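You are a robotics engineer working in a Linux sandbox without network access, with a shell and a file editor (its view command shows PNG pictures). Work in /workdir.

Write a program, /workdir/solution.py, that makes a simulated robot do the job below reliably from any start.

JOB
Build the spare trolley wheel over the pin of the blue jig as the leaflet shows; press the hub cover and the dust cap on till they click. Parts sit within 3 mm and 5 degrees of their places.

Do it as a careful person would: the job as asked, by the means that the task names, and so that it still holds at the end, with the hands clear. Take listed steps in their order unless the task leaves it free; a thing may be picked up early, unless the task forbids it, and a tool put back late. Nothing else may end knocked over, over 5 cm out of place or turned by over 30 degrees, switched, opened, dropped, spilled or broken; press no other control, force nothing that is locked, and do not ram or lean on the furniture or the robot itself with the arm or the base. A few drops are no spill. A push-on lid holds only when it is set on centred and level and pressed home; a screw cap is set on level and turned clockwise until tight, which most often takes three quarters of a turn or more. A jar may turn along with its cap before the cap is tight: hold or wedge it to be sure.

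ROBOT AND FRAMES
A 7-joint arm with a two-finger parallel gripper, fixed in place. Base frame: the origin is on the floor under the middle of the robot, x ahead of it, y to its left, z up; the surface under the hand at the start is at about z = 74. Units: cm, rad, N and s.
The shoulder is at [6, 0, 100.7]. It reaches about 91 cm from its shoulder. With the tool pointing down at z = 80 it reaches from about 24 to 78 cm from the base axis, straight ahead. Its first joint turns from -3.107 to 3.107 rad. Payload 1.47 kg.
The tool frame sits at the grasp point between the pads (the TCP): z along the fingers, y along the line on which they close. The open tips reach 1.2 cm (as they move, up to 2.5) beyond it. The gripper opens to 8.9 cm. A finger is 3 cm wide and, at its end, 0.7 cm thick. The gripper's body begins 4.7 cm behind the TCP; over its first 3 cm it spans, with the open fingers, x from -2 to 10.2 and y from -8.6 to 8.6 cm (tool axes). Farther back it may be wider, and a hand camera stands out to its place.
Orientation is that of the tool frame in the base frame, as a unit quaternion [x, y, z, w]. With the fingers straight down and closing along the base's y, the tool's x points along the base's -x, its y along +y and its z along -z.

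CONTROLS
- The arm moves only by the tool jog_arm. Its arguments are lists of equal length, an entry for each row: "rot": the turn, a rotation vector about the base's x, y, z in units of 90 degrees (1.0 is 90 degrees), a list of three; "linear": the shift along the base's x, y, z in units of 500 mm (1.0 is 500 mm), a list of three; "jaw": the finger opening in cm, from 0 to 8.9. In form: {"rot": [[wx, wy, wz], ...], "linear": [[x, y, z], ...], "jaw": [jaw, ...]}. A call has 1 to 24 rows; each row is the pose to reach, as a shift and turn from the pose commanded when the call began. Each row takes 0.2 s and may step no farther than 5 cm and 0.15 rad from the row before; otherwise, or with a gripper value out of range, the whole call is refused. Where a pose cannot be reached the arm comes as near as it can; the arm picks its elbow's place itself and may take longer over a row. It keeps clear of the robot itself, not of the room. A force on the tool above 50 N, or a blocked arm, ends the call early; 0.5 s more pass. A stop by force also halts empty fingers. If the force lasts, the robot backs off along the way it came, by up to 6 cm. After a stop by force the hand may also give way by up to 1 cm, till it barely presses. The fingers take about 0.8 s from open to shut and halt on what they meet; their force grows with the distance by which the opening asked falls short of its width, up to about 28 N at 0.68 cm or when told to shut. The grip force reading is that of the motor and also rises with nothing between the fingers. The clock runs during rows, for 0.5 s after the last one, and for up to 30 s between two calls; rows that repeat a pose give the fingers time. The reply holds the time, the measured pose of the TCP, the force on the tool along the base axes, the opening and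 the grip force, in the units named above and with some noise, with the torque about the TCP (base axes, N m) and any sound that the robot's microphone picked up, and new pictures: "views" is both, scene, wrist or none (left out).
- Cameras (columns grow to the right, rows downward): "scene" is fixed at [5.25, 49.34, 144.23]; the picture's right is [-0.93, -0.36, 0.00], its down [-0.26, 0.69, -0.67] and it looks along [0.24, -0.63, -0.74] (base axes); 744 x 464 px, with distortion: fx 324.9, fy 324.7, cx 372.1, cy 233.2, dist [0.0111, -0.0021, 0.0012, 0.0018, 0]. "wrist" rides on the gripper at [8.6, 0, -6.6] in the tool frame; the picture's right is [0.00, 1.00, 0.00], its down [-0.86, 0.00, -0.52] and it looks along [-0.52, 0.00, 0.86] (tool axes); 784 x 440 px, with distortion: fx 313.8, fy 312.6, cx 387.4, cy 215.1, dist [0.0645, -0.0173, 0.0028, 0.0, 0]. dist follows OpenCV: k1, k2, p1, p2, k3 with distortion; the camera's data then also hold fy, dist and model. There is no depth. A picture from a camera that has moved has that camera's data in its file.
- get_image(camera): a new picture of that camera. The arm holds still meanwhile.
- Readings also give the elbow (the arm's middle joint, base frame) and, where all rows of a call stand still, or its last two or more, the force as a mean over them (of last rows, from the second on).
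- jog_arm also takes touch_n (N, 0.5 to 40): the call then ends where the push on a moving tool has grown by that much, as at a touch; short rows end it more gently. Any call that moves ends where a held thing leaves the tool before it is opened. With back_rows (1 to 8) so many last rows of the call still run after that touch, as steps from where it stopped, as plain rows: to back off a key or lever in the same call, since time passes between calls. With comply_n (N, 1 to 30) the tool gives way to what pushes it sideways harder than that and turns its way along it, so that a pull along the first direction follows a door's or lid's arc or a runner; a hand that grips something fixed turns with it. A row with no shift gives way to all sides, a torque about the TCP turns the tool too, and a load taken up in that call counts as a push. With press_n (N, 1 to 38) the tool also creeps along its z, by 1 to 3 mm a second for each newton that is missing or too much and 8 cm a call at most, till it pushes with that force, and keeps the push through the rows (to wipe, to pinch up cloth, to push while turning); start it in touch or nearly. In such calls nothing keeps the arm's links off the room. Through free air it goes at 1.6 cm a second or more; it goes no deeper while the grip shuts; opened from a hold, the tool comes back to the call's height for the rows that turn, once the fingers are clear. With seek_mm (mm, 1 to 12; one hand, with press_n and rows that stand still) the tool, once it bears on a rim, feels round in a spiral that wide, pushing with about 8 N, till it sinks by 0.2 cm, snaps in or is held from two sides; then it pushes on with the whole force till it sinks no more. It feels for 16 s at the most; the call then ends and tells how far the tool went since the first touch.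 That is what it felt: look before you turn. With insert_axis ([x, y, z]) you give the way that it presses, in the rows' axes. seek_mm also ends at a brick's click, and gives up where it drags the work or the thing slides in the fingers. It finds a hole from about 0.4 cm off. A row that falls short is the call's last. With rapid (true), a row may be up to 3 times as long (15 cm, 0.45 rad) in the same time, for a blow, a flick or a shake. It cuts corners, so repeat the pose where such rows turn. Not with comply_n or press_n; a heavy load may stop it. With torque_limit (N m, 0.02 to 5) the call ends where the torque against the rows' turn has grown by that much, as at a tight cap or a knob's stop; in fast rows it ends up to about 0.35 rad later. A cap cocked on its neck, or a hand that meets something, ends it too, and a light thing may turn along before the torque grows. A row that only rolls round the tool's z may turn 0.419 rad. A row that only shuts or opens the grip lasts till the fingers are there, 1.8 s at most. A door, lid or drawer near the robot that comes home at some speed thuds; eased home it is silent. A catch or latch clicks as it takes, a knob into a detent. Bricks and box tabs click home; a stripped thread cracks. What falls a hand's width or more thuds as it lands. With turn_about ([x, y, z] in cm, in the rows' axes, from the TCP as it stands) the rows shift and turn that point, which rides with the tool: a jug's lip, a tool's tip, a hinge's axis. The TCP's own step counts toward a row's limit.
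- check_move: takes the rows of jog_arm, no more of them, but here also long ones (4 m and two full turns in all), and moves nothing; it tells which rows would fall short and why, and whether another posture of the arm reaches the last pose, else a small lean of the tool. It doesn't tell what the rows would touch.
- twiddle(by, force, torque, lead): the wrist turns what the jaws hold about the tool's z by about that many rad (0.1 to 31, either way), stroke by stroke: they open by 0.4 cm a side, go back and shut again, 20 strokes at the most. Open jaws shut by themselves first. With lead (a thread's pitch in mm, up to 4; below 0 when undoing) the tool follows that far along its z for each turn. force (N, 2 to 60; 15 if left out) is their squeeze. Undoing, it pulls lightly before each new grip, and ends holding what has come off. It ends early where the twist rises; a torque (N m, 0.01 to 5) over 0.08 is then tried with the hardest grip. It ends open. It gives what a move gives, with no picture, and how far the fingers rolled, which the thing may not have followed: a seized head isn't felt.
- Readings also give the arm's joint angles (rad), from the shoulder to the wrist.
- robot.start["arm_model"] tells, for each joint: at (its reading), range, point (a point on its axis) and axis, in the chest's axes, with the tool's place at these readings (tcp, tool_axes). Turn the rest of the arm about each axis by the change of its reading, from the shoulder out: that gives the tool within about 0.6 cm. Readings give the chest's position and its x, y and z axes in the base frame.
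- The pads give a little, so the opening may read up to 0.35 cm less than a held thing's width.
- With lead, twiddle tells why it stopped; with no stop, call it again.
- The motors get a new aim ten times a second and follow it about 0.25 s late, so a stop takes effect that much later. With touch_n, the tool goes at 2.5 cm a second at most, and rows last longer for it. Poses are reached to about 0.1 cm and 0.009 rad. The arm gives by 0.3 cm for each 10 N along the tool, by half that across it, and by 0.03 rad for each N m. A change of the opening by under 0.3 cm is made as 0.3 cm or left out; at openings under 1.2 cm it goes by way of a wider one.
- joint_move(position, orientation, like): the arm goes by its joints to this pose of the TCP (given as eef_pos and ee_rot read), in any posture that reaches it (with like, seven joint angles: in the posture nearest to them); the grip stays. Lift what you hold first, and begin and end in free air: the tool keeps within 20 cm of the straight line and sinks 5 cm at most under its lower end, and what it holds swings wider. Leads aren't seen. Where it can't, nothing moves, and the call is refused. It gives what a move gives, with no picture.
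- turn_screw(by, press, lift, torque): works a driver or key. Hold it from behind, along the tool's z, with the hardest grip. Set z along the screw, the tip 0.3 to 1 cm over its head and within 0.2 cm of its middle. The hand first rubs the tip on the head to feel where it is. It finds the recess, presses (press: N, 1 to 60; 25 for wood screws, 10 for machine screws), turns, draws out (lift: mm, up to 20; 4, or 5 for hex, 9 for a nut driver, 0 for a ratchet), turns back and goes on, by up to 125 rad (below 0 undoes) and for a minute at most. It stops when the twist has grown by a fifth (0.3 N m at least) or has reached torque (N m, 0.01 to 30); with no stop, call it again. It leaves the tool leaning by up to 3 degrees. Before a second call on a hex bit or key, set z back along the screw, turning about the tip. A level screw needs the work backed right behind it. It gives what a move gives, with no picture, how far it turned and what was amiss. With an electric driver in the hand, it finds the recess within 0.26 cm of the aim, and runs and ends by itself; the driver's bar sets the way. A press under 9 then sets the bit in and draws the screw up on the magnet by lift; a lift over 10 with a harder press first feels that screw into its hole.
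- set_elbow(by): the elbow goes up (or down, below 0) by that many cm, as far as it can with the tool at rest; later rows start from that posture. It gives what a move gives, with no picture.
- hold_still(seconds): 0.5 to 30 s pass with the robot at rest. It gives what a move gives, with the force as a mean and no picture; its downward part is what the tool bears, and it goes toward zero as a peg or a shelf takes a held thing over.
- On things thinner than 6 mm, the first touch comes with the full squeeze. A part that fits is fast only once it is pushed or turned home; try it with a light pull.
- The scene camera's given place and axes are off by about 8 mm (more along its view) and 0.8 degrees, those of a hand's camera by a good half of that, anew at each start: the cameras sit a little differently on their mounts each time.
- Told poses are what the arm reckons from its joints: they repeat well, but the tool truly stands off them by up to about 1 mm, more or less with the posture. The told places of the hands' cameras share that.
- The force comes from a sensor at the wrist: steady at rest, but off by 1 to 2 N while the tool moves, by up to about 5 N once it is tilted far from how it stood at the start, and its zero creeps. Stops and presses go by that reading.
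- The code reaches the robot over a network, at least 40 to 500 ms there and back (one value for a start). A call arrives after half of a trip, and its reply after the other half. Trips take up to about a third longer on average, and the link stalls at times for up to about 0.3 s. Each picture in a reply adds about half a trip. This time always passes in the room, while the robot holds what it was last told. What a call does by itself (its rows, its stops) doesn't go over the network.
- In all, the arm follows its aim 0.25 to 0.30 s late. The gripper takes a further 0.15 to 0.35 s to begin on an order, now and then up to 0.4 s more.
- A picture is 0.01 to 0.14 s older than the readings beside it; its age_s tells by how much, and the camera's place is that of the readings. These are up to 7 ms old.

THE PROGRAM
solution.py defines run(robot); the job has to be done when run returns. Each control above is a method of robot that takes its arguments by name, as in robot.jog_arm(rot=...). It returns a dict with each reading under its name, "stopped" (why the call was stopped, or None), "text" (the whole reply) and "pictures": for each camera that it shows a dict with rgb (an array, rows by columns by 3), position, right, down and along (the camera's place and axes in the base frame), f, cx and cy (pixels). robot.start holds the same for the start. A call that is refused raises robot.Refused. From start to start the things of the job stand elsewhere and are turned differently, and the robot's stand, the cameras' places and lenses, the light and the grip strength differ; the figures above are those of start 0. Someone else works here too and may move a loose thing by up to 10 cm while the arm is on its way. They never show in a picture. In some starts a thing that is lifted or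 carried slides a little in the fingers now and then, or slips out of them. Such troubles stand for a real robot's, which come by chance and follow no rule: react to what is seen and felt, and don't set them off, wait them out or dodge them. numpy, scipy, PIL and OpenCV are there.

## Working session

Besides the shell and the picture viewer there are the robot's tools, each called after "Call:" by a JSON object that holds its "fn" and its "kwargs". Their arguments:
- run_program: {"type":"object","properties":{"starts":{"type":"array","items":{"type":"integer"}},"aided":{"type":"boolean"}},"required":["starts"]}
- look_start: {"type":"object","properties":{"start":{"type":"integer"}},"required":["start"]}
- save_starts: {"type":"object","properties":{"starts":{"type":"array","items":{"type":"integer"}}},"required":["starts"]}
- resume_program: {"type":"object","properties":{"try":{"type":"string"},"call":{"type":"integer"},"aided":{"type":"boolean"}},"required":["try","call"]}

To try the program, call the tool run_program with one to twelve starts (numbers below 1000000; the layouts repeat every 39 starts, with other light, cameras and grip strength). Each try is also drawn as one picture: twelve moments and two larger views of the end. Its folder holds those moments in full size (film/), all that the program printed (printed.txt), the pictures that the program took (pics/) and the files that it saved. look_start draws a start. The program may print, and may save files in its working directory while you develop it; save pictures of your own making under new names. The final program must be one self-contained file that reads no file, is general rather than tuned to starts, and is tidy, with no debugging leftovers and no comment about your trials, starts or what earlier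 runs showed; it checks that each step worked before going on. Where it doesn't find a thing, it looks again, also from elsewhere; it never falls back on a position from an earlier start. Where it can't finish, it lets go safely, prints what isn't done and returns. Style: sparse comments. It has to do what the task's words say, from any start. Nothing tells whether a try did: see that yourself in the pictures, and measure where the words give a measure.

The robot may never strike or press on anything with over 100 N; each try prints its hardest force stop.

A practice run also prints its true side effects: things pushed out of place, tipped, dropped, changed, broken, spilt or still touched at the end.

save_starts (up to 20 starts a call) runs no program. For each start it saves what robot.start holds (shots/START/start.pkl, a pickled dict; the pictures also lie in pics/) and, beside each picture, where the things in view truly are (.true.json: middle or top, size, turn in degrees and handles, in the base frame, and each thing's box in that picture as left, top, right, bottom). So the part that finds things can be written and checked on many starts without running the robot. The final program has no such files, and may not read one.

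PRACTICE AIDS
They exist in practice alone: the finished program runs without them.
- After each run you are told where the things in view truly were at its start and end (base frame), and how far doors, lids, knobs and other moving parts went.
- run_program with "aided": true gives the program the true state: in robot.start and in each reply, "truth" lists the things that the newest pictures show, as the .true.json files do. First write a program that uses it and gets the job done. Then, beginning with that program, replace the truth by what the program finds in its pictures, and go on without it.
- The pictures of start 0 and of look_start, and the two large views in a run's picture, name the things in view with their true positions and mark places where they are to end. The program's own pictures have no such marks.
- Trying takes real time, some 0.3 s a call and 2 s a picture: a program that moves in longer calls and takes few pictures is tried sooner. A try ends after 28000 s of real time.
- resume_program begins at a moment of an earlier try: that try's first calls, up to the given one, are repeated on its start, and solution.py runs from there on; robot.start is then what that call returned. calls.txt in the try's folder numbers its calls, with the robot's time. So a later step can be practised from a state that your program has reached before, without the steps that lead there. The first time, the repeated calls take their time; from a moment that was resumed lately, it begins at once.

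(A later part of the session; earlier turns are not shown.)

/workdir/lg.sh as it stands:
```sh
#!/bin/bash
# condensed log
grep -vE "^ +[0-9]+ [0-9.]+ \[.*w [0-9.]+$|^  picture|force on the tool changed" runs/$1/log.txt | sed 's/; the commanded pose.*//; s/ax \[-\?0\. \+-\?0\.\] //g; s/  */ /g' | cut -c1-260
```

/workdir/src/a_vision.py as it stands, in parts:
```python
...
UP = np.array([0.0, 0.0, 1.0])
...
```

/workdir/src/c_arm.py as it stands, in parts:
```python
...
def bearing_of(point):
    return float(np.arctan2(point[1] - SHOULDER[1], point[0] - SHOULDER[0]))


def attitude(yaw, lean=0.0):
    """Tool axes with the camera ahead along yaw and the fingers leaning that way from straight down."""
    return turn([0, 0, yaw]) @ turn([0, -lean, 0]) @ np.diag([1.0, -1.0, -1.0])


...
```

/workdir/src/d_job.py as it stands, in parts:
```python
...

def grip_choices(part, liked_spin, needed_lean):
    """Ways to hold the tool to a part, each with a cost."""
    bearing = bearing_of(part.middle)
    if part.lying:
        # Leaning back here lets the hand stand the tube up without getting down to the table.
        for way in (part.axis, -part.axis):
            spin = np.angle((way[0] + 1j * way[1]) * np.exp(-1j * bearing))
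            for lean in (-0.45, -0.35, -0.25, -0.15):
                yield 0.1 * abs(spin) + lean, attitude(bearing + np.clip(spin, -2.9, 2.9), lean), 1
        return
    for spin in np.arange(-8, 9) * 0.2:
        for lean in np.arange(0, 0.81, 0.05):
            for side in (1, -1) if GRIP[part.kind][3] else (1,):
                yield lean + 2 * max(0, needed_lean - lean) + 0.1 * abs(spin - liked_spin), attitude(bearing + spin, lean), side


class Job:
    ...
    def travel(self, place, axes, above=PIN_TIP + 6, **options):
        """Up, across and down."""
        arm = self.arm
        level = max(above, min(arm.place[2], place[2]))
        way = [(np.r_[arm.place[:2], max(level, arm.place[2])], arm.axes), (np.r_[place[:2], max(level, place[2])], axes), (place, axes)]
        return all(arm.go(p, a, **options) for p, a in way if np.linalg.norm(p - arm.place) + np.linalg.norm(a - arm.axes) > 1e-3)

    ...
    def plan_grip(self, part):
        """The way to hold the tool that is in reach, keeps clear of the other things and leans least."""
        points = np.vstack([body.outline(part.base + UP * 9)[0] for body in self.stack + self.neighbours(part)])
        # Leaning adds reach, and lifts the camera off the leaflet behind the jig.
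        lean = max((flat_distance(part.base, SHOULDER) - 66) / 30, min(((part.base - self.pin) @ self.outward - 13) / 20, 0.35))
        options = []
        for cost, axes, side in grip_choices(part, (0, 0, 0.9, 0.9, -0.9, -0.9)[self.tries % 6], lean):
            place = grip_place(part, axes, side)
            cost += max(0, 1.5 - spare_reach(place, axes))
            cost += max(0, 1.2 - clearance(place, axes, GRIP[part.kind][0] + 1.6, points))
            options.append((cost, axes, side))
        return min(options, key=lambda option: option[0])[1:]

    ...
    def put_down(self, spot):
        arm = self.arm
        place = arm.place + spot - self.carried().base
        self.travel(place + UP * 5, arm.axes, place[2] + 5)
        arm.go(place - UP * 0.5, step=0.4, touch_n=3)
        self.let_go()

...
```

Call:
{"fn": "run_program", "kwargs": {"starts": [146,147,148,150,151,152,153,154], "aided": true}}

```text
start 146: the program ran to its end; ended at 499 s after 264 calls; force stops 1, the hardest at 63 N; side effects: none; picture: runs/023_start146/film.png
truly, at the start (base frame, cm): axle sleeve middle [63.0, 10.3, 77.7], turned -76.0 degrees; ball bearing middle [42.0, 26.6, 74.5], turned -2.0 degrees; spacer tube middle [61.2, 4.5, 75.3], turned -118.0 degrees; hub dish middle [63.5, 28.7, 75.5], turned -99.0 degrees; wheel tyre middle [52.8, 44.0, 75.2], turned -106.0 degrees; ball bearing middle [49.0, 28.5, 74.5], turned -87.0 degrees; hub cover middle [42.6, 11.6, 75.3], turned 8.0 degrees; dust cap middle [57.6, -2.0, 74.6], turned -114.0 degrees; cable carton middle [44.5, -5.8, 74.8], turned -93.0 degrees; peg block middle [63.0, 10.3, 75.3], turned -76.0 degrees; ink carton middle [31.0, -5.6, 74.9], turned -86.0 degrees; flat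 brown box left side middle [37.8, -13.8, 74.1], turned to 0.0 degrees (shut 90.0, open 0.0); flat brown box left back ear middle [47.0, -13.8, 74.1], turned to 0.0 degrees (shut 90.0, open 0.0); flat brown box left front ear middle [28.6, -13.8, 74.1], turned to -0.0 degrees (shut 90.0, open 0.0)
truly, at the end (base frame, cm): axle sleeve middle [55.5, 26.0, 77.7], turned -78.0 degrees; ball bearing middle [42.0, 26.6, 74.5], turned -2.0 degrees; spacer tube middle [55.5, 25.9, 77.5], turned -158.0 degrees; hub dish middle [63.5, 28.7, 75.5], turned -99.0 degrees; wheel tyre middle [52.8, 44.0, 75.2], turned -106.0 degrees; ball bearing middle [55.5, 25.9, 75.7], turned -12.0 degrees; hub cover middle [42.6, 11.6, 75.3], turned 8.0 degrees; dust cap middle [57.6, -2.0, 74.6], turned -114.0 degrees; peg block middle [63.0, 10.3, 75.3], turned -76.0 degrees; wheel leaflet middle [85.9, 31.5, 87.3], turned -92.0 degrees; retaining ring middle [55.2, 58.0, 74.6], turned 90.0 degrees; thumb nut middle [62.2, 58.2, 74.8], turned 90.0 degrees; retaining ring middle [48.0, 58.3, 74.6], turned 90.0 degrees; cable carton middle [44.5, -5.8, 74.8], turned -93.0 degrees; thumb nut middle [69.0, 57.8, 74.8], turned 90.0 degrees
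truly, parts that move: flat brown box left side turns from 90 (shut) to 0 (open) degrees: 0 at the start, 0 to 0 on the way, 0 at the end; flat brown box left back ear turns from 90 (shut) to 0 (open) degrees: 0 at the start, 0 to 0 on the way, 0 at the end; flat brown box left front ear turns from 90 (shut) to 0 (open) degrees: -0 at the start, -0 to -0 on the way, -0 at the end; flat brown box left lid wing turns from 90 (shut) to 0 (open) degrees: 0 at the start, 0 to 0 on the way, 0 at the end; flat brown box lid flap turns from 90 (shut) to 0 (open) degrees: 0 at the start, 0 to 0 on the way, 0 at the end; flat brown box lid turns from 90 (shut) to 0 (open) degrees: -0 at the start, -0 to -0 on the way, -0 at the end
The wheel is built.

start 147: the program ran to its end; ended at 334 s after 111 calls; force stops 0; side effects: none; picture: runs/023_start147/film.png
truly, at the start (base frame, cm): axle sleeve middle [75.9, 2.1, 77.7], turned -91.0 degrees; ball bearing middle [66.8, 21.4, 74.5], turned -3.0 degrees; spacer tube middle [76.0, 20.6, 75.3], turned -5.0 degrees; hub dish middle [74.6, 31.9, 75.5], turned -94.0 degrees; wheel tyre middle [52.8, 24.4, 75.2], turned -17.0 degrees; ball bearing middle [67.7, 1.3, 74.5], turned -72.0 degrees; hub cover middle [51.9, 0.2, 75.3], turned -24.0 degrees; dust cap middle [63.5, -13.9, 74.6], turned 65.0 degrees; ink carton middle [36.0, -20.6, 74.9], turned -86.0 degrees; cable carton middle [49.5, -20.8, 74.8], turned -93.0 degrees; flat brown box left side middle [42.8, -28.8, 74.1], turned to 0.0 degrees (shut 90.0, open 0.0); flat brown box left front ear middle [33.6, -28.8, 74.1], turned to -0.0 degrees (shut 90.0, open 0.0); flat brown box left back ear middle [52.0, -28.8, 74.1], turned to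 0.0 degrees (shut 90.0, open 0.0)
truly, at the end (base frame, cm): axle sleeve middle [76.0, 6.6, 75.2], turned 171.0 degrees; ball bearing middle [66.8, 21.4, 74.5], turned -3.0 degrees; spacer tube middle [76.0, 20.6, 75.3], turned -5.0 degrees; hub dish middle [74.6, 31.9, 75.5], turned -94.0 degrees; wheel tyre middle [52.8, 24.4, 75.2], turned -17.0 degrees; ball bearing middle [67.7, 1.3, 74.5], turned -72.0 degrees; hub cover middle [51.9, 0.2, 75.3], turned -24.0 degrees; dust cap middle [63.5, -13.9, 74.6], turned 65.0 degrees; wheel leaflet middle [91.7, 9.5, 87.3], turned -91.0 degrees; peg block middle [76.1, 2.0, 75.3], turned -91.0 degrees; cable carton middle [49.5, -20.8, 74.8], turned -93.0 degrees; thumb nut middle [74.0, 42.8, 74.8], turned 90.0 degrees
truly, parts that move: flat brown box left side turns from 90 (shut) to 0 (open) degrees: 0 at the start, 0 to 0 on the way, 0 at the end; flat brown box left front ear turns from 90 (shut) to 0 (open) degrees: -0 at the start, -0 to -0 on the way, -0 at the end; flat brown box left back ear turns from 90 (shut) to 0 (open) degrees: 0 at the start, 0 to 0 on the way, 0 at the end; flat brown box left lid wing turns from 90 (shut) to 0 (open) degrees: 0 at the start, 0 to 0 on the way, 0 at the end; flat brown box back wall turns from 90 (shut) to 0 (open) degrees: -0 at the start, -0 to -0 on the way, -0 at the end; flat brown box lid turns from 90 (shut) to 0 (open) degrees: -0 at the start, -0 to -0 on the way, -0 at the end
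Not done: the sleeve could not be put on the pin; the sleeve is not fitted; the bearing is not fitted; the spacer is not fitted

start 148: the program ran to its end; ended at 128 s after 70 calls; force stops 0; side effects: none; picture: runs/023_start148/film.png
truly, at the start (base frame, cm): axle sleeve middle [66.3, -6.9, 77.7], turned -117.0 degrees; ball bearing middle [67.6, 7.8, 74.5], turned 165.0 degrees; spacer tube middle [51.6, 11.4, 75.3], turned 142.0 degrees; hub dish middle [67.4, 21.6, 75.5], turned -109.0 degrees; wheel tyre middle [52.5, 23.5, 75.2], turned -90.0 degrees; ball bearing middle [37.7, 6.6, 74.5], turned -171.0 degrees; hub cover middle [47.1, -7.3, 75.3], turned -80.0 degrees; dust cap middle [47.3, 5.0, 74.6], turned 169.0 degrees; peg block middle [66.3, -6.9, 75.3], turned -117.0 degrees; retaining ring middle [48.0, 38.3, 74.6], turned 90.0 degrees; cable carton middle [44.5, -25.8, 74.8], turned -93.0 degrees; retaining ring middle [55.2, 38.0, 74.6], turned 90.0 degrees; ink carton middle [31.0, -25.6, 74.9], turned -86.0 degrees; thumb nut middle [62.2, 38.2, 74.8], turned 90.0 degrees; wheel leaflet middle [86.7, 11.5, 87.3], turned -91.0 degrees
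truly, at the end (base frame, cm): axle sleeve middle [56.9, 6.6, 75.8], turned -12.0 degrees; ball bearing middle [67.6, 7.8, 74.5], turned 165.0 degrees; spacer tube middle [51.6, 11.4, 75.3], turned 142.0 degrees; hub dish middle [67.4, 21.6, 75.5], turned -109.0 degrees; wheel tyre middle [52.5, 23.5, 75.2], turned -90.0 degrees; ball bearing middle [37.7, 6.6, 74.5], turned -171.0 degrees; hub cover middle [47.1, -7.3, 75.3], turned -80.0 degrees; dust cap middle [47.3, 5.0, 74.6], turned 169.0 degrees; peg block middle [66.3, -6.9, 75.3], turned -117.0 degrees; wheel leaflet middle [86.7, 11.5, 87.3], turned -91.0 degrees; cable carton middle [44.5, -25.8, 74.8], turned -93.0 degrees; flat brown box left lid wing middle [56.0, -34.9, 74.1], turned to 0.0 degrees (shut 90.0, open 0.0); flat brown box left back ear middle [47.0, -33.8, 74.1], turned to 0.0 degrees (shut 90.0, open 0.0)
truly, parts that move: flat brown box left back ear turns from 90 (shut) to 0 (open) degrees: 0 at the start, 0 to 0 on the way, 0 at the end; flat brown box left lid wing turns from 90 (shut) to 0 (open) degrees: 0 at the start, 0 to 0 on the way, 0 at the end; flat brown box left side turns from 90 (shut) to 0 (open) degrees: 0 at the start, 0 to 0 on the way, 0 at the end; flat brown box left front ear turns from 90 (shut) to 0 (open) degrees: -0 at the start, -0 to -0 on the way, -0 at the end; flat brown box lid flap turns from 90 (shut) to 0 (open) degrees: 0 at the start, 0 to 0 on the way, 0 at the end; flat brown box lid turns from 90 (shut) to 0 (open) degrees: -0 at the start, -0 to -0 on the way, -0 at the end; flat brown box back wall turns from 90 (shut) to 0 (open) degrees: -0 at the start, -0 to -0 on the way, -0 at the end
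Not done: the sleeve was not found; the sleeve is not fitted; the bearing is not fitted; the spacer is not fitted

start 150: the program ran to its end; ended at 292 s after 98 calls; force stops 0; side effects: none; picture: runs/023_start150/film.png
truly, at the start (base frame, cm): axle sleeve middle [70.1, 6.6, 77.7], turned -121.0 degrees; ball bearing middle [53.5, 9.2, 74.5], turned -141.0 degrees; spacer tube middle [59.5, 6.5, 75.3], turned 7.0 degrees; hub dish middle [70.6, 23.2, 75.5], turned -6.0 degrees; wheel tyre middle [43.7, 27.6, 75.2], turned -103.0 degrees; ball bearing middle [45.1, 10.9, 74.5], turned -147.0 degrees; hub cover middle [43.4, -3.3, 75.3], turned 30.0 degrees; dust cap middle [63.6, -1.8, 74.6], turned 113.0 degrees; ink carton middle [36.0, -15.6, 74.9], turned -86.0 degrees; cable carton middle [49.5, -15.8, 74.8], turned -93.0 degrees; flat brown box left side middle [42.8, -23.8, 74.1], turned to 0.0 degrees (shut 90.0, open 0.0); flat brown box left front ear middle [33.6, -23.8, 74.1], turned to -0.0 degrees (shut 90.0, open 0.0); flat brown box left back ear middle [52.0, -23.8, 74.1], turned to 0.0 degrees (shut 90.0, open 0.0)
truly, at the end (base frame, cm): axle sleeve middle [79.1, 12.4, 74.6], turned 7.0 degrees; ball bearing middle [53.5, 9.2, 74.5], turned -141.0 degrees; spacer tube middle [59.5, 6.5, 75.3], turned 7.0 degrees; hub dish middle [70.6, 23.2, 75.5], turned -6.0 degrees; wheel tyre middle [43.7, 27.6, 75.2], turned -103.0 degrees; ball bearing middle [45.1, 10.9, 74.5], turned -147.0 degrees; hub cover middle [43.4, -3.3, 75.3], turned 30.0 degrees; dust cap middle [63.6, -1.8, 74.6], turned 113.0 degrees; peg block middle [70.1, 6.6, 75.3], turned -121.0 degrees; wheel leaflet middle [90.0, 16.8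, 87.3], turned -91.0 degrees; cable carton middle [49.5, -15.8, 74.8], turned -93.0 degrees; flat brown box left lid wing middle [61.0, -24.9, 74.1], turned to 0.0 degrees (shut 90.0, open 0.0); thumb nut middle [74.0, 47.8, 74.8], turned 90.0 degrees; thumb nut middle [67.2, 48.2, 74.8], turned 90.0 degrees; flat brown box left back ear middle [52.0, -23.8, 74.1], turned to 0.0 degrees (shut 90.0, open 0.0); retaining ring middle [60.2, 48.0, 74.6], turned 90.0 degrees
truly, parts that move: flat brown box left side turns from 90 (shut) to 0 (open) degrees: 0 at the start, 0 to 0 on the way, 0 at the end; flat brown box left front ear turns from 90 (shut) to 0 (open) degrees: -0 at the start, -0 to -0 on the way, -0 at the end; flat brown box left back ear turns from 90 (shut) to 0 (open) degrees: 0 at the start, 0 to 0 on the way, 0 at the end; flat brown box left lid wing turns from 90 (shut) to 0 (open) degrees: 0 at the start, 0 to 0 on the way, 0 at the end; flat brown box back wall turns from 90 (shut) to 0 (open) degrees: -0 at the start, -0 to -0 on the way, -0 at the end; flat brown box lid turns from 90 (shut) to 0 (open) degrees: -0 at the start, -0 to -0 on the way, -0 at the end; flat brown box lid flap turns from 90 (shut) to 0 (open) degrees: 0 at the start, 0 to 0 on the way, 0 at the end
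Not done: the sleeve could not be put on the pin; the sleeve is not fitted; the bearing is not fitted; the spacer is not fitted

start 151: the program ran to its end; ended at 255 s after 151 calls; force stops 0; side effects: none; picture: runs/023_start151/film.png
truly, at the start (base frame, cm): axle sleeve middle [73.5, -2.3, 77.7], turned -87.0 degrees; ball bearing middle [66.6, 20.9, 74.5], turned -52.0 degrees; spacer tube middle [77.4, 17.8, 75.3], turned 21.0 degrees; hub dish middle [71.1, 36.6, 75.5], turned -99.0 degrees; wheel tyre middle [48.2, 30.3, 75.2], turned 74.0 degrees; ball bearing middle [67.4, 13.6, 74.5], turned -95.0 degrees; hub cover middle [46.2, 11.3, 75.3], turned 128.0 degrees; dust cap middle [59.7, 0.7, 74.6], turned 117.0 degrees; ink carton middle [36.0, -15.6, 74.9], turned -86.0 degrees; flat brown box left side middle [42.8, -23.8, 74.1], turned to 0.0 degrees (shut 90.0, open 0.0); cable carton middle [49.5, -15.8, 74.8], turned -93.0 degrees; flat brown box left front ear middle [33.6, -23.8, 74.1], turned to -0.0 degrees (shut 90.0, open 0.0); flat brown box left back ear middle [52.0, -23.8, 74.1], turned to 0.0 degrees (shut 90.0, open 0.0); flat brown box middle [42.8, -36.0, 74.1], turned -90.0 degrees; flat brown box front wall middle [33.7, -36.0, 74.1], turned to -0.0 degrees (shut 90.0, open 0.0); flat brown box back wall middle [52.0, -36.0, 74.1], turned to -0.0 degrees (shut 90.0, open 0.0)
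truly, at the end (base frame, cm): axle sleeve middle [60.5, 16.0, 77.7], turned 5.0 degrees; ball bearing middle [60.5, 15.9, 75.7], turned 31.0 degrees; spacer tube middle [60.5, 16.0, 77.5], turned -26.0 degrees; hub dish middle [71.1, 36.6, 75.5], turned -99.0 degrees; wheel tyre middle [48.2, 30.3, 75.2], turned 74.0 degrees; ball bearing middle [67.4, 13.6, 74.5], turned -95.0 degrees; hub cover middle [46.2, 11.3, 75.3], turned 128.0 degrees; dust cap middle [59.7, 0.7, 74.6], turned 117.0 degrees; peg block middle [73.5, -2.3, 75.3], turned -87.0 degrees; wheel leaflet middle [91.1, 17.2, 87.3], turned -92.0 degrees; retaining ring middle [60.2, 48.0, 74.6], turned 90.0 degrees; thumb nut middle [67.2, 48.2, 74.8], turned 90.0 degrees; retaining ring middle [53.0, 48.3, 74.6], turned 90.0 degrees; cable carton middle [49.5, -15.8, 74.8], turned -93.0 degrees; thumb nut middle [74.0, 47.8, 74.8], turned 90.0 degrees
truly, parts that move: flat brown box left side turns from 90 (shut) to 0 (open) degrees: 0 at the start, 0 to 0 on the way, 0 at the end; flat brown box left front ear turns from 90 (shut) to 0 (open) degrees: -0 at the start, -0 to -0 on the way, -0 at the end; flat brown box left back ear turns from 90 (shut) to 0 (open) degrees: 0 at the start, 0 to 0 on the way, 0 at the end; flat brown box front wall turns from 90 (shut) to 0 (open) degrees: -0 at the start, -0 to -0 on the way, -0 at the end; flat brown box back wall turns from 90 (shut) to 0 (open) degrees: -0 at the start, -0 to -0 on the way, -0 at the end; flat brown box left lid wing turns from 90 (shut) to 0 (open) degrees: 0 at the start, 0 to 0 on the way, 0 at the end; flat brown box lid flap turns from 90 (shut) to 0 (open) degrees: 0 at the start, 0 to 0 on the way, 0 at the end; flat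 brown box lid turns from 90 (shut) to 0 (open) degrees: -0 at the start, -0 to -0 on the way, -0 at the end
The wheel is built.

start 152: the program ran to its end; ended at 296 s after 107 calls; force stops 0; side effects: none; picture: runs/023_start152/film.png
truly, at the start (base frame, cm): axle sleeve middle [64.7, -0.6, 77.7], turned -92.0 degrees; ball bearing middle [69.8, 17.9, 74.5], turned 123.0 degrees; spacer tube middle [67.6, 8.7, 75.3], turned -75.0 degrees; hub dish middle [39.8, 38.9, 75.5], turned -176.0 degrees; wheel tyre middle [41.0, 19.0, 75.2], turned -53.0 degrees; ball bearing middle [73.7, -9.4, 74.5], turned -163.0 degrees; hub cover middle [47.8, -1.6, 75.3], turned 99.0 degrees; dust cap middle [53.8, -14.3, 74.6], turned -90.0 degrees; flat brown box left side middle [37.8, -23.8, 74.1], turned to 0.0 degrees (shut 90.0, open 0.0); cable carton middle [44.5, -15.8, 74.8], turned -93.0 degrees; flat brown box left back ear middle [47.0, -23.8, 74.1], turned to 0.0 degrees (shut 90.0, open 0.0); ink carton middle [31.0, -15.6, 74.9], turned -86.0 degrees; flat brown box left front ear middle [28.6, -23.8, 74.1], turned to -0.0 degrees (shut 90.0, open 0.0); flat brown box middle [37.8, -36.0, 74.1], turned -90.0 degrees; flat brown box back wall middle [47.0, -36.0, 74.1], turned to -0.0 degrees (shut 90.0, open 0.0); flat brown box left lid wing middle [56.0, -24.9, 74.1], turned to 0.0 degrees (shut 90.0, open 0.0)
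truly, at the end (base frame, cm): axle sleeve middle [60.8, 0.4, 75.3], turned -106.0 degrees; ball bearing middle [69.8, 17.9, 74.5], turned 123.0 degrees; spacer tube middle [67.6, 8.7, 75.3], turned -75.0 degrees; hub dish middle [39.8, 38.9, 75.5], turned -176.0 degrees; wheel tyre middle [41.0, 19.0, 75.2], turned -53.0 degrees; ball bearing middle [73.7, -9.4, 74.5], turned -163.0 degrees; hub cover middle [47.8, -1.6, 75.3], turned 99.0 degrees; dust cap middle [53.8, -14.3, 74.6], turned -90.0 degrees; peg block middle [64.9, -0.6, 75.3], turned -92.0 degrees; wheel leaflet middle [85.2, 15.3, 87.3], turned -89.0 degrees; cable carton middle [44.5, -15.8, 74.8], turned -93.0 degrees; flat brown box left lid wing middle [56.0, -24.9, 74.1], turned to 0.0 degrees (shut 90.0, open 0.0); flat brown box left back ear middle [47.0, -23.8, 74.1], turned to 0.0 degrees (shut 90.0, open 0.0); flat brown box left side middle [37.8, -23.8, 74.1], turned to 0.0 degrees (shut 90.0, open 0.0); ink carton middle [31.0, -15.6, 74.9], turned -86.0 degrees; flat brown box lid flap middle [63.9, -36.0, 74.1], turned to 0.0 degrees (shut 90.0, open 0.0)
truly, parts that move: flat brown box left side turns from 90 (shut) to 0 (open) degrees: 0 at the start, 0 to 0 on the way, 0 at the end; flat brown box left back ear turns from 90 (shut) to 0 (open) degrees: 0 at the start, 0 to 0 on the way, 0 at the end; flat brown box left front ear turns from 90 (shut) to 0 (open) degrees: -0 at the start, -0 to -0 on the way, -0 at the end; flat brown box back wall turns from 90 (shut) to 0 (open) degrees: -0 at the start, -0 to -0 on the way, -0 at the end; flat brown box left lid wing turns from 90 (shut) to 0 (open) degrees: 0 at the start, 0 to 0 on the way, 0 at the end; flat brown box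 lid flap turns from 90 (shut) to 0 (open) degrees: 0 at the start, 0 to 0 on the way, 0 at the end; flat brown box lid turns from 90 (shut) to 0 (open) degrees: -0 at the start, -0 to -0 on the way, -0 at the end
Not done: the sleeve could not be put on the pin; the sleeve is not fitted; the bearing is not fitted; the spacer is not fitted

start 153: the program ran to its end; ended at 342 s after 190 calls; force stops 0; side effects: none; picture: runs/023_start153/film.png
truly, at the start (base frame, cm): axle sleeve middle [71.4, 11.1, 77.7], turned -61.0 degrees; ball bearing middle [59.3, 12.5, 74.5], turned -91.0 degrees; spacer tube middle [40.1, 18.2, 75.3], turned 150.0 degrees; hub dish middle [67.0, 42.0, 75.5], turned 98.0 degrees; wheel tyre middle [42.1, 33.8, 75.2], turned -36.0 degrees; ball bearing middle [59.1, 4.0, 74.5], turned 110.0 degrees; hub cover middle [48.1, 5.4, 75.3], turned 54.0 degrees; dust cap middle [64.3, 24.1, 74.6], turned -62.0 degrees
truly, at the end (base frame, cm): axle sleeve middle [55.5, 21.0, 77.7], turned -170.0 degrees; ball bearing middle [55.5, 21.0, 75.7], turned -70.0 degrees; spacer tube middle [51.3, 24.2, 74.9], turned 119.0 degrees; hub dish middle [67.0, 42.0, 75.5], turned 98.0 degrees; wheel tyre middle [40.7, 31.4, 75.2], turned -54.0 degrees; ball bearing middle [59.1, 4.0, 74.5], turned 110.0 degrees; hub cover middle [48.1, 5.4, 75.3], turned 54.0 degrees; dust cap middle [64.2, 24.2, 74.6], turned -62.0 degrees; retaining ring middle [55.2, 53.0, 74.6], turned 90.0 degrees; retaining ring middle [48.0, 53.3, 74.6], turned 90.0 degrees; wheel leaflet middle [86.5, 16.3, 87.3], turned -89.0 degrees; cable carton middle [44.5, -10.8, 74.8], turned -93.0 degrees
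truly, parts that move: flat brown box left back ear turns from 90 (shut) to 0 (open) degrees: 0 at the start, 0 to 0 on the way, 0 at the end; flat brown box left lid wing turns from 90 (shut) to 0 (open) degrees: 0 at the start, 0 to 0 on the way, 0 at the end; flat brown box left side turns from 90 (shut) to 0 (open) degrees: 0 at the start, 0 to 0 on the way, 0 at the end; flat brown box lid flap turns from 90 (shut) to 0 (open) degrees: 0 at the start, 0 to 0 on the way, 0 at the end; flat brown box left front ear turns from 90 (shut) to 0 (open) degrees: -0 at the start, -0 to -0 on the way, -0 at the end
Not done: the spacer could not be put on the pin; the spacer is not fitted

start 154: the program ran to its end; ended at 233 s after 134 calls; force stops 0; side effects: none; picture: runs/023_start154/film.png
truly, at the start (base frame, cm): axle sleeve middle [56.5, 11.3, 77.7], turned -125.0 degrees; ball bearing middle [37.6, 26.4, 74.5], turned -173.0 degrees; spacer tube middle [63.5, 9.8, 75.3], turned -159.0 degrees; hub dish middle [63.0, 36.6, 75.5], turned -157.0 degrees; wheel tyre middle [38.9, 43.9, 75.2], turned -5.0 degrees; ball bearing middle [62.9, 23.4, 74.5], turned -61.0 degrees; hub cover middle [37.4, 14.2, 75.3], turned 152.0 degrees; dust cap middle [62.1, 3.0, 74.6], turned 167.0 degrees; cable carton middle [44.5, -5.8, 74.8], turned -93.0 degrees; flat brown box left side middle [37.8, -13.8, 74.1], turned to 0.0 degrees (shut 90.0, open 0.0); flat brown box left back ear middle [47.0, -13.8, 74.1], turned to 0.0 degrees (shut 90.0, open 0.0); ink carton middle [31.0, -5.6, 74.9], turned -86.0 degrees; flat brown box left front ear middle [28.6, -13.8, 74.1], turned to -0.0 degrees (shut 90.0, open 0.0); flat brown box left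 lid wing middle [56.0, -14.9, 74.1], turned to 0.0 degrees (shut 90.0, open 0.0); flat brown box middle [37.8, -26.0, 74.1], turned -90.0 degrees; flat brown box back wall middle [47.0, -26.0, 74.1], turned to -0.0 degrees (shut 90.0, open 0.0)
truly, at the end (base frame, cm): axle sleeve middle [55.5, 26.0, 77.7], turned -67.0 degrees; ball bearing middle [37.6, 26.4, 74.5], turned -173.0 degrees; spacer tube middle [55.5, 25.9, 77.5], turned -69.0 degrees; hub dish middle [63.0, 36.6, 75.5], turned -157.0 degrees; wheel tyre middle [38.9, 43.9, 75.2], turned -5.0 degrees; ball bearing middle [55.5, 25.9, 75.7], turned -22.0 degrees; hub cover middle [37.4, 14.2, 75.3], turned 152.0 degrees; dust cap middle [62.1, 3.0, 74.6], turned 167.0 degrees; peg block middle [56.5, 11.3, 75.3], turned -125.0 degrees; wheel leaflet middle [85.8, 23.9, 87.3], turned -89.0 degrees; retaining ring middle [55.2, 58.0, 74.6], turned 90.0 degrees; thumb nut middle [62.2, 58.2, 74.8], turned 90.0 degrees; retaining ring middle [48.0, 58.3, 74.6], turned 90.0 degrees; cable carton middle [44.5, -5.8, 74.8], turned -93.0 degrees; thumb nut middle [69.0, 57.8, 74.8], turned 90.0 degrees
truly, parts that move: flat brown box left side turns from 90 (shut) to 0 (open) degrees: 0 at the start, 0 to 0 on the way, 0 at the end; flat brown box left back ear turns from 90 (shut) to 0 (open) degrees: 0 at the start, 0 to 0 on the way, 0 at the end; flat brown box left front ear turns from 90 (shut) to 0 (open) degrees: -0 at the start, -0 to -0 on the way, -0 at the end; flat brown box left lid wing turns from 90 (shut) to 0 (open) degrees: 0 at the start, 0 to 0 on the way, 0 at the end; flat brown box back wall turns from 90 (shut) to 0 (open) degrees: -0 at the start, -0 to -0 on the way, -0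 at the end; flat brown box lid turns from 90 (shut) to 0 (open) degrees: -0 at the start, -0 to -0 on the way, -0 at the end; flat brown box lid flap turns from 90 (shut) to 0 (open) degrees: 0 at the start, 0 to 0 on the way, 0 at the end
The wheel is built.
```

```bash
cd /workdir && for s in 146 151 153 154; do echo == $s; grep -E "leant|hover|lowered|worked|sight|50 N|blocked| Q " runs/023_start$s/log.txt | sed 's/; the commanded pose.*//; s/ax \[-\?0\. \+-\?0\.\] //g; s/  */ /g' | awk '{ if ($0 ~ / Q /) { if (!(q++%12)) print } else {q=0; print} }' | cut -c1-210; done
```

```text
== 146
hover sleeve [63.11 10.29 75.2 ] m 0.70 lean 0.00 ('TRUE', ([63.0, 10.3, 77.7], 0, -76.0))
hover sleeve [65.04 11.31 74.6 ] ax [52.9 22. ] m 0.42 lean -0.25 ('TRUE', ([67.2, 12.2, 75.2], 106, -63.0))
 48 81.8 [52.25 26.99 87.09] F [ 0.3 0.3 -0.9] w 1.15 Q [ 1.2 0.6 -0.27 1.95 -1.25 1.33 2.5 ] [14.79, 18.81, 122.11]
sight sleeve [54.15 25.35 82.96] ax [-0.1 0.1] m 0.00 | sleeve [53.31 26.03 82.48] ax [ 12.8 -10.2] m 0.73 [53.88 25.57 84.91] ('TRUE', ([53.6, 25.8, 85.5], 15, -143.0))
 50 83.8 [53.6 27.84 86.92] F [ 0.2 0.2 -0.5] w 1.15 Q [ 1.29 0.83 -0.34 1.81 -1.31 1.51 2.59] [14.58, 23.6, 116.69]
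 55 90.9 [53.54 27.8 84.4 ] F [0. 0.2 0.4] w 1.15 stopped in row 3: the force on the tool changed by as much as was asked
lowered to 5.34
 56 92.3 [53.52 27.81 86.88] F [-0.1 0.1 -0.9] w 1.15 Q [ 1.29 0.84 -0.34 1.81 -1.3 1.52 2.59] [14.7, 23.6, 116.69]
sight sleeve [54.16 25.42 82.99] ax [-0.2 -0.1] m 0.73 | sleeve [54.18 25.45 82.99] ax [-0.4 -0.4] m 0.75 [54.16 25.43 85.53] ('TRUE', ([53.8, 25.7, 86.0], 2, -144.0))
 59 95.0 [53.52 27.78 86.83] F [ 0. 0.4 -0.1] w 1.15 Q [ 1.29 0.84 -0.34 1.81 -1.3 1.52 2.58] [14.71, 23.6, 116.6]
 62 100.1 [53.53 27.79 84.41] F [0.1 0.4 0.2] w 1.15 stopped in row 3: the force on the tool changed by as much as was asked
lowered to 5.36
 63 101.5 [53.53 27.83 86.84] F [ 0.2 0.5 -0.3] w 1.15 Q [ 1.28 0.83 -0.34 1.81 -1.3 1.51 2.58] [14.7, 23.49, 116.79]
sight sleeve [54.21 25.38 82.94] ax [ 0.4 -0.2] m 0.75 | sleeve [54.21 25.38 82.95] ax [ 0.3 -0.1] m 0.75 [54.22 25.37 85.49] ('TRUE', ([53.9, 25.7, 85.9], 2, -144.0))
 66 104.2 [53.78 28.02 86.82] F [ 0.2 0.6 -0.5] w 1.15 Q [ 1.28 0.84 -0.34 1.8 -1.3 1.51 2.57] [14.9, 23.6, 116.59]
 71 111.2 [53.86 27.9 84.45] F [-0.2 0.4 0.4] w 1.15 stopped in row 3: the force on the tool changed by as much as was asked
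lowered to 5.38
 72 112.6 [53.72 27.82 86.77] F [ 0.1 0. -1. ] w 1.15 Q [ 1.28 0.84 -0.34 1.8 -1.31 1.51 2.59] [14.79, 23.62, 116.6]
sight sleeve [54.15 25.34 82.99] ax [-0.3 -0.3] m 0.75 | sleeve [54.14 25.34 83. ] ax [-0.4 -0.3] m 0.75 [54.12 25.33 85.54] ('TRUE', ([53.8, 25.6, 86.0], 2, -144.0))
 75 115.3 [53.27 27.69 86.85] F [ 0. 0.3 -0.4] w 1.15 Q [ 1.29 0.83 -0.33 1.82 -1.3 1.52 2.59] [14.61, 23.51, 116.8]
 77 119.2 [53.29 27.68 84.41] F [0. 0.3 0.2] w 1.15 stopped in row 3: the force on the tool changed by as much as was asked
lowered to 5.37
 78 120.6 [53.27 27.66 86.84] F [ 0.3 0.3 -1.1] w 1.15 Q [ 1.28 0.82 -0.33 1.82 -1.31 1.51 2.58] [14.69, 23.4, 116.99]
 79 122.8 [61.46 20.69 83.46] F [-1.9 1.2 0.6] w 1.15 stopped in row 7: the force on the tool passed its limit at 63 N (the readings are from after the stop)
 80 124.0 [61.46 20.7 83.47] F [-1.9 0.7 -0.6] w 1.15 stopped in row 2: the force on the tool changed by as much as was asked
 81 125.6 [61.46 20.71 83.48] F [-0.57 0.51 -0.1 ] w 2.38 Q [ 1.1 0.81 -0.4 1.89 -1.5 1.22 2.65] [18.9, 21.12, 117.28]
hover sleeve [63.25 7. 75.2 ] m 0.28 lean 0.00 ('TRUE', ([59.7, 21.4, 74.6], 90, -119.0))
hover sleeve [61.88 20.3 74.59] ax [-50.1 27.7] m 0.65 lean -0.45 ('TRUE', ([59.7, 21.4, 74.6], 90, -119.0))
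hover sleeve [64.92 17.81 74.61] ax [ 2. 57.3] m 0.55 lean -0.45 ('TRUE', ([64.9, 20.3, 74.6], 90, 178.0))
 121 217.7 [52.28 27. 87.51] F [ 0.5 0.2 -0.4] w 1.15 Q [ 0.61 0.49 0.35 1.98 -1.34 1.39 2.44] [19.79, 11.9, 124.3]
sight sleeve [54.19 25.35 82.99] ax [-0.3 0.1] m 0.00 | sleeve [54.21 25.36 83. ] ax [-0.7 0.1] m 0.59 [54.18 25.36 85.54] ('TRUE', ([54.1, 25.4, 85.7], 179, -115.0))
 123 219.3 [53.61 27.71 87.38] F [-0.2 -0.1 -0.9] w 1.15 Q [ 0.61 0.53 0.34 1.91 -1.34 1.4 2.4 ] [20.59, 12.41, 123.4]
 125 224.7 [53.68 27.66 84.08] F [-0.3 -0.2 -0.7] w 1.15 stopped in row 10: the force on the tool changed by as much as was asked
lowered to 4.46
 126 226.2 [53.68 27.66 84.09] F [-0.23 0.03 -0.55] w 1.15 Q [ 0.62 0.6 0.32 1.91 -1.37 1.38 2.47] [21.79, 13.4, 122.13]
 127 227.9 [53.67 27.67 83.3 ] F [-0.3 -0.6 -0.5] w 1.15 stopped in row 5: the force on the tool changed by as much as was asked
 128 229.5 [53.69 27.69 82.96] F [-0.26 -2.12 0.47] w 1.15 Q [ 0.63 0.63 0.31 1.89 -1.38 1.38 2.48] [22.2, 13.91, 121.48]
 140 248.9 [53.64 27.63 79.73] F [-2.25 -1.97 0.53] w 1.15 Q [ 0.64 0.7 0.29 1.87 -1.4 1.37 2.53] [23.29, 14.9, 119.81]
worked to -0.1
 143 254.0 [53.68 27.65 79.51] F [-0.07 0.24 -0.05] w 2.41 Q [ 0.65 0.71 0.29 1.87 -1.41 1.37 2.54] [23.39, 14.97, 119.59]
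hover bearing [49. 28.58 74. ] ax [ 0. -0.] m 0.74 lean 0.15 ('TRUE', ([49.0, 28.5, 74.5], 0, -87.0))
sight bearing [53.21 24.99 83. ] ax [-0.1 0.3] m 0.00 | bearing [53.2 24.99 82.99] ax [0.6 0.3] m 0.81 [53.2 24.99 83.49] ('TRUE', ([53.2, 25.0, 83.5], 0, -47.0))
lowered to 4.93
hover spacer [61.18 4.45 74. ] m 0.31 lean 0.00 
hover spacer [72.5 5.51 74.9 ] ax [57.3 1.7] m 0.61 lean -0.45 
hover spacer [63.65 16.29 74.89] ax [47.5 32.1] m 0.67 lean -0.35 
 243 457.1 [52.24 26.6 84.65] F [ 0.2 0.6 -0.7] w 1.8 Q [ 0.56 0.61 0.43 1.96 -1.46 1.52 2.55] [22.4, 13.01, 121.91]
sight spacer [53.8 25.22 82.99] m 0.00 | spacer [53.81 25.22 82.97] ax [-0.3 0.4] m 0.80 [53.81 25.23 84.26] 
 245 458.8 [53.95 27.45 84.64] F [ 0.2 0.2 -0.7] w 1.8 Q [ 0.56 0.65 0.42 1.89 -1.47 1.51 2.51] [23.1, 13.29, 121.1]
 248 464.5 [53.98 27.38 81.73] F [ 0.3 0.3 -0.5] w 1.8 stopped in row 7: the force on the tool changed by as much as was asked
lowered to 4.9
 249 465.8 [53.98 27.39 81.75] F [ 0.18 0.31 -0.47] w 1.8 Q [ 0.56 0.72 0.42 1.87 -1.5 1.52 2.56] [24.3, 14.0, 119.51]
 250 469.7 [53.96 27.43 78.45] F [0.1 0.3 0. ] w 1.8 stopped in row 16: the force on the tool changed by as much as was asked
 251 471.3 [53.96 27.44 78.43] F [-1.91 -0.28 5.64] w 1.8 Q [ 0.58 0.81 0.39 1.84 -1.53 1.52 2.61] [25.3, 15.21, 117.4]
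worked to 1.61
 259 488.9 [53.46 26.35 78.41] F [ 0.09 0.63 -0.09] w 2.99 Q [ 0.48 0.56 0.33 2.29 -2.11 1.19 2.76] [22.71, 10.58, 122.89]
== 151
hover sleeve [73.5 -2.3 75.2] m 0.73 lean 0.05 ('TRUE', ([73.5, -2.3, 77.7], 0, -87.0))
hover sleeve [80.79 0.91 74.59] ax [-43.8 36.9] m 0.63 lean -0.45 ('TRUE', ([78.7, 2.6, 74.6], 90, -130.0))
 49 80.7 [57.52 17.55 87.37] F [-0.3 0.5 0. ] w 1.2 Q [ 0.78 0.48 -0.08 1.96 -1.21 1.23 2.39] [19.29, 12.47, 124.19]
sight sleeve [59.08 15.66 82.98] ax [-0.2 -0.2] m 0.00 | sleeve [59.04 15.69 82.92] ax [-0.6 0.3] m 0.60 [59.01 15.7 85.46] ('TRUE', ([58.9, 15.7, 85.5], 1, -45.0))
 51 81.9 [59.1 17.92 87.43] F [-0.5 0.6 0.2] w 1.2 Q [ 0.76 0.52 -0.09 1.9 -1.2 1.22 2.35] [20.09, 12.79, 123.61]
 54 95.5 [59.09 17.91 79.56] F [-0.5 0.1 1. ] w 1.2 stopped in row 24: the force on the tool changed by as much as was asked
lowered to -0.09
 55 96.8 [59.09 17.91 79.56] F [-0.22 0.22 0.65] w 2.39 Q [ 0.76 0.69 -0.09 1.86 -1.24 1.16 2.48] [22.8, 15.3, 119.9]
hover bearing [66.61 20.84 74.02] m 0.75 lean 0.00 ('TRUE', ([66.6, 20.9, 74.5], 0, -52.0))
sight bearing [58.09 15.4 83.04] ax [0.1 0.3] m 0.00 | bearing [58.12 15.38 83.05] ax [0.1 0.5] m 0.80 [58.12 15.38 83.55] ('TRUE', ([58.2, 15.4, 83.5], 1, -55.0))
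lowered to 5.03
hover spacer [77.39 17.77 74.01] m 0.64 lean 0.25 ('TRUE', ([77.4, 17.8, 75.3], 0, 21.0))
hover spacer [79.01 18.69 74.91] ax [57.3 -1.7] m 0.65 lean -0.45 ('TRUE', ([80.1, 18.7, 74.9], 90, 88.0))
 127 211.9 [57.39 17.35 85.08] F [-0.4 0.5 0.4] w 1.79 Q [ 0.66 0.53 0.05 1.95 -1.28 1.27 2.45] [21.21, 12.1, 123.29]
sight spacer [58.77 15.65 83.1 ] ax [-0.3 0.2] m 0.00 | spacer [58.71 15.66 82.99] ax [0.2 0.1] m 0.75 [58.71 15.66 84.27] ('TRUE', ([58.7, 15.7, 84.5], 180, -57.0))
 129 213.2 [59.23 17.88 85.07] F [-0.4 0.4 0.5] w 1.79 Q [ 0.65 0.57 0.04 1.89 -1.29 1.26 2.43] [21.99, 12.51, 122.49]
 135 226.8 [59.19 17.82 78.69] F [-0.1 0.3 1.2] w 1.79 stopped in row 12: the force on the tool changed by as much as was asked
lowered to 1.44
 136 227.9 [59.18 17.82 78.69] F [-0.2 0.33 1.05] w 1.79 Q [ 0.66 0.72 0.03 1.84 -1.32 1.23 2.54] [24.3, 14.39, 119.29]
 137 229.0 [59.18 17.82 78.69] F [-0.4 0.4 1.1] w 1.79 stopped in row 2: the force on the tool changed by as much as was asked
 138 230.5 [59.29 17.83 78.67] F [-2.76 0.01 6.3 ] w 1.79 Q [ 0.66 0.73 0.03 1.83 -1.31 1.23 2.52] [24.41, 14.4, 119.1]
worked to 1.41
 146 246.6 [58.57 16.81 78.65] F [-0.28 0.25 0.62] w 2.99 Q [ 0.61 0.5 -0.06 2.23 -2. 0.9 2.75] [21.5, 10.49, 123.79]
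== 153
hover sleeve [71.43 10.94 75.18] m 0.66 lean 0.00 ('TRUE', ([71.4, 11.1, 77.7], 0, -61.0))
hover sleeve [65.73 21.27 74.57] ax [57.3 -2.1] m 0.77 lean -0.15 ('TRUE', ([68.3, 21.3, 74.6], 90, -92.0))
 48 74.0 [52.52 21.89 86.6 ] F [-2.2 -0.2 0. ] w 1.15 Q [ 0.91 0.59 0.01 2. -1.37 1.52 2.61] [18.7, 16.41, 122.11]
sight sleeve [54.11 20.31 83. ] ax [-0.1 -0.2] m 0.00 | sleeve [54.12 20.27 83.07] ax [-0.6 0.2] m 0.82 [54.09 20.28 85.61] ('TRUE', ([54.1, 20.3, 85.6], 180, 149.0))
 50 75.2 [53.99 22.51 86.5 ] F [-1.7 0.2 0.4] w 1.15 Q [ 0.9 0.62 0. 1.94 -1.37 1.51 2.57] [19.31, 16.7, 121.41]
 56 88.0 [53.95 22.61 80.32] F [-2. 0.2 5.2] w 1.15 stopped in row 10: the force on the tool changed by as much as was asked
lowered to 1.58
 57 89.1 [53.94 22.61 80.34] F [-0.47 0.95 0.47] w 1.15 Q [ 0.93 0.78 -0.03 1.88 -1.37 1.47 2.66] [20.8, 19.39, 117.81]
 58 90.3 [53.94 22.62 80.32] F [-1.3 0.2 0.7] w 1.15 stopped in row 3: the force on the tool changed by as much as was asked
 59 91.7 [53.96 22.58 80.24] F [0.3 2.15 4.86] w 1.15 Q [ 0.92 0.78 -0.03 1.88 -1.36 1.46 2.66] [20.79, 19.28, 117.79]
worked to 0.07
 71 113.7 [53.24 21.33 78.78] F [-1.65 0.9 -0.43] w 2.29 Q [ 0.92 0.58 -0.13 2.38 -2.15 1.25 3.03] [18.99, 15.8, 122.31]
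hover bearing [59.29 12.38 74. ] m 0.76 lean 0.00 ('TRUE', ([59.3, 12.5, 74.5], 0, -91.0))
sight bearing [53.1 19.78 83.04] ax [ 0.1 -0.4] m 0.00 | bearing [53.1 19.74 83.04] ax [-0.2 0.1] m 0.82 [53.1 19.75 83.54] ('TRUE', ([53.1, 19.9, 83.5], 0, -70.0))
lowered to 0.0
hover spacer [40.12 18.11 74. ] m 0.67 lean 0.00 ('TRUE', ([40.1, 18.2, 75.3], 0, 150.0))
hover spacer [50.23 23.44 74.88] ax [50.1 27.8] m 0.67 lean -0.45 ('TRUE', ([51.3, 24.2, 74.9], 90, 119.0))
hover spacer [50.25 23.44 74.88] ax [49.9 28.1] m 0.65 lean -0.45 ('TRUE', ([51.3, 24.2, 74.9], 90, 119.0))
hover spacer [50.24 23.44 74.89] ax [49.9 28.1] m 0.68 lean -0.45 ('TRUE', ([51.3, 24.2, 74.9], 90, 119.0))
hover spacer [50.28 23.45 74.89] ax [49.9 28.1] m 0.68 lean -0.45 ('TRUE', ([51.3, 24.2, 74.9], 90, 119.0))
hover spacer [50.26 23.41 74.89] ax [49.9 28.2] m 0.71 lean -0.45 ('TRUE', ([51.3, 24.2, 74.9], 90, 119.0))
== 154
hover sleeve [56.49 11.34 75.19] ax [ 0. -0.] m 0.64 lean 0.00 ('TRUE', ([56.5, 11.3, 77.7], 0, -125.0))
hover sleeve [57.69 11.76 75.19] m 0.62 lean 0.00 ('TRUE', ([57.7, 11.7, 77.7], 0, -115.0))
sight sleeve [53.99 25.38 83.01] ax [ 0.3 -0.1] m 0.00 | sleeve [53.98 25.39 83.03] ax [1.2 0.8] m 0.69 [54.03 25.42 85.56] ('TRUE', ([54.0, 25.4, 85.6], 0, -100.0))
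lowered to 0.03
hover bearing [62.94 23.48 74. ] ax [ 0. -0.] m 0.79 lean 0.00 ('TRUE', ([62.9, 23.4, 74.5], 0, -61.0))
sight bearing [53.13 24.9 82.98] ax [ 0.3 -0.2] m 0.00 | bearing [53.1 24.91 82.96] ax [0.3 0.2] m 0.88 [53.1 24.92 83.46] ('TRUE', ([53.1, 24.9, 83.5], 0, -55.0))
lowered to -0.02
hover spacer [71.55 10.68 73.99] ax [ 0. -0.] m 0.51 lean 0.00 ('TRUE', ([71.5, 10.6, 75.3], 0, -158.0))
hover spacer [66.94 11.01 74.9 ] ax [48.8 30. ] m 0.56 lean -0.25 ('TRUE', ([68.0, 11.6, 74.9], 90, -58.0))
 111 190.4 [52.18 26.57 84.27] F [ 0.3 -0.2 0.2] w 1.8 Q [ 1.13 0.64 -0.19 1.95 -1.28 1.33 2.56] [16.1, 19.11, 121.09]
sight spacer [53.69 25.26 82.93] ax [-0.2 -0.3] m 0.00 | spacer [53.73 25.27 82.95] ax [-0.8 0.1] m 0.91 [53.71 25.27 84.24] ('TRUE', ([53.7, 25.2, 84.2], 179, -95.0))
 113 191.7 [53.87 27.36 84.17] F [ 0.1 -0.4 0.4] w 1.8 Q [ 1.11 0.68 -0.2 1.88 -1.27 1.32 2.52] [17.01, 19.59, 120.3]
 118 203.9 [53.93 27.41 78.28] F [ 0. -0.3 0.7] w 1.8 stopped in row 9: the force on the tool changed by as much as was asked
lowered to 1.8
 119 205.0 [53.93 27.41 78.28] F [ 0.01 -0.18 0.48] w 1.8 Q [ 1.11 0.83 -0.21 1.81 -1.26 1.27 2.59] [18.01, 22.1, 116.7]
 120 206.1 [53.95 27.4 78.29] F [ 0.2 -0.2 1.1] w 1.8 stopped in row 2: the force on the tool changed by as much as was asked
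 121 207.5 [53.96 27.41 78.29] F [-1.99 -0.92 6.36] w 1.8 Q [ 1.11 0.83 -0.21 1.82 -1.26 1.27 2.59] [18.1, 21.99, 116.71]
worked to 1.79
 129 223.9 [53.48 26.34 78.25] F [-0.08 0.06 0.64] w 3.0 Q [ 1.15 0.62 -0.32 2.25 -1.99 1.02 2.95] [16.2, 18.49, 121.6]
```

```bash
cd /workdir && python - <<'E'
p='src/d_job.py'; s=open(p).read()
s=s.replace('''def grip_choices(part, liked_spin, needed_lean):
    """Ways to hold the tool to a part, each with a cost."""
    bearing = bearing_of(part.middle)
    if part.lying:
        # Leaning back here lets the hand stand the tube up without getting down to the table.
        for way in (part.axis, -part.axis):
            spin = np.angle((way[0] + 1j * way[1]) * np.exp(-1j * bearing))
            for lean in (-0.45, -0.35, -0.25, -0.15):
                yield 0.1 * abs(spin) + lean, attitude(bearing + np.clip(spin, -2.9, 2.9), lean), 1
        return
''','''def grip_choices(part, tries, needed_lean):
    """Ways to hold the tool to a part, each with a cost that changes from try to try."""
    bearing = bearing_of(part.middle)
    if part.lying:
        # Leaning back here lets the hand stand the tube up without getting down to the table.
        for way in (part.axis, -part.axis):
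            spin = np.angle((way[0] + 1j * way[1]) * np.exp(-1j * bearing))
            for lean in (-0.45, -0.35, -0.25, -0.15):
                yield (0.1, 0.1, -0.4)[tries % 3] * abs(spin) + lean, attitude(bearing + np.clip(spin, -2.9, 2.9), lean), 1
        return
    liked_spin = (0, 0, 0.9, 0.9, -0.9, -0.9)[tries % 6]
''')
s=s.replace("grip_choices(part, (0, 0, 0.9, 0.9, -0.9, -0.9)[self.tries % 6], lean)","grip_choices(part, self.tries, lean)")
s=s.replace("""        self.travel(place + UP * 5, arm.axes, place[2] + 5)
""","""        self.travel(place + UP * 10, arm.axes, 0)
""")
open(p,'w').write(s)
E
grep -n "def put_down" -A8 src/d_job.py; for s in 147 152; do echo == $s; ./lg.sh 023_start$s | grep -E "close|hover|STEP|w [0-9.]+ " | cut -c1-170 | head -40; done
```

```text
320:    def put_down(self, spot):
321-        arm = self.arm
322-        place = arm.place + spot - self.carried().base
323-        self.travel(place + UP * 10, arm.axes, 0)
324-        arm.go(place - UP * 0.5, step=0.4, touch_n=3)
325-        self.let_go()
326-
327-    def make_room(self, kinds, radius):
328-        """Moves aside the loose parts that lie within radius of the pin."""
== 147
STEP sleeve 0
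close 0.4 sleeve [75.9 2.29 75.19] m 0.65
hover sleeve [75.92 2.28 75.19] ax [ 0. -0.] m 0.43 lean 0.15 ('TRUE', ([75.9, 2.1, 77.7], 0, -91.0))
STEP sleeve 1
close 0.36 sleeve [74.54 4.67 74.6 ] ax [31.1 48.1] m 0.77
hover sleeve [74.48 4.43 74.59] ax [30.2 48.7] m 0.23 lean -0.45 ('TRUE', ([76.1, 6.5, 75.2], 105, 162.0))
STEP sleeve 2
close 0.27 sleeve [74.4 4.66 74.6 ] ax [30.5 48.5] m 0.75
hover sleeve [74.27 4.46 74.6 ] ax [30.6 48.4] m 0.22 lean -0.45 ('TRUE', ([76.0, 6.6, 75.2], 105, 171.0))
STEP sleeve 5
close 0.24 sleeve [74.48 4.72 74.6 ] ax [30.1 48.7] m 0.62
hover sleeve [74.39 4.44 74.59] ax [29.6 49. ] m 0.26 lean -0.45 ('TRUE', ([76.0, 6.6, 75.2], 105, 170.0))
STEP sleeve 7
close 0.28 sleeve [74.43 4.69 74.6 ] ax [30.2 48.7] m 0.80
hover sleeve [74.36 4.47 74.6 ] ax [29.9 48.8] m 0.25 lean -0.45 ('TRUE', ([76.0, 6.6, 75.2], 105, 170.0))
== 152
STEP sleeve 0
close 0.43 sleeve [64.75 -0.52 75.19] m 0.76
hover sleeve [64.73 -0.55 75.17] ax [ 0. -0.] m 0.65 lean 0.00 ('TRUE', ([64.7, -0.6, 77.7], 0, -92.0))
STEP sleeve 1
close 0.3 sleeve [65. -0.22 75.2 ] ax [ 0. -0.] m 0.19
close 0.27 sleeve [62.4 -0.42 74.6 ] ax [-51.9 24.4] m 0.49
hover sleeve [62.11 -0.19 74.6 ] ax [-52.4 23.1] m 0.21 lean -0.45 ('TRUE', ([60.9, 0.4, 75.3], 108, -104.0))
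STEP sleeve 2
close 0.21 sleeve [63.24 -0.38 74.6 ] ax [-52.5 23. ] m 0.39
close 0.23 sleeve [62.94 0.02 74.6 ] ax [-54.8 16.6] m 0.49
hover sleeve [63.51 -0.24 74.6 ] ax [-54.6 17.4] m 0.21 lean -0.45 ('TRUE', ([60.9, 0.4, 75.3], 108, -104.0))
STEP sleeve 5
close 0.3 sleeve [64.62 -0.24 75.2 ] m 0.22
close 0.28 sleeve [63.29 -0.64 74.6 ] ax [-52.8 22.3] m 0.57
hover sleeve [63.52 -0.51 74.61] ax [-53.6 20.3] m 0.40 lean -0.45 ('TRUE', ([60.9, 0.4, 75.3], 108, -104.0))
STEP sleeve 7
close 0.26 sleeve [63.01 -0.87 74.6 ] ax [-51.2 25.7] m 0.53
hover sleeve [63.3 -0.73 74.6 ] ax [-52.1 23.9] m 0.29 lean -0.45 ('TRUE', ([60.9, 0.4, 75.3], 108, -104.0))
STEP sleeve 9
close 0.24 sleeve [62.95 -0.04 74.6 ] ax [-54.5 17.6] m 0.52
hover sleeve [63.41 -0.34 74.6 ] ax [-54.1 18.7] m 0.30 lean -0.45 ('TRUE', ([60.8, 0.4, 75.3], 107, -105.0))
```

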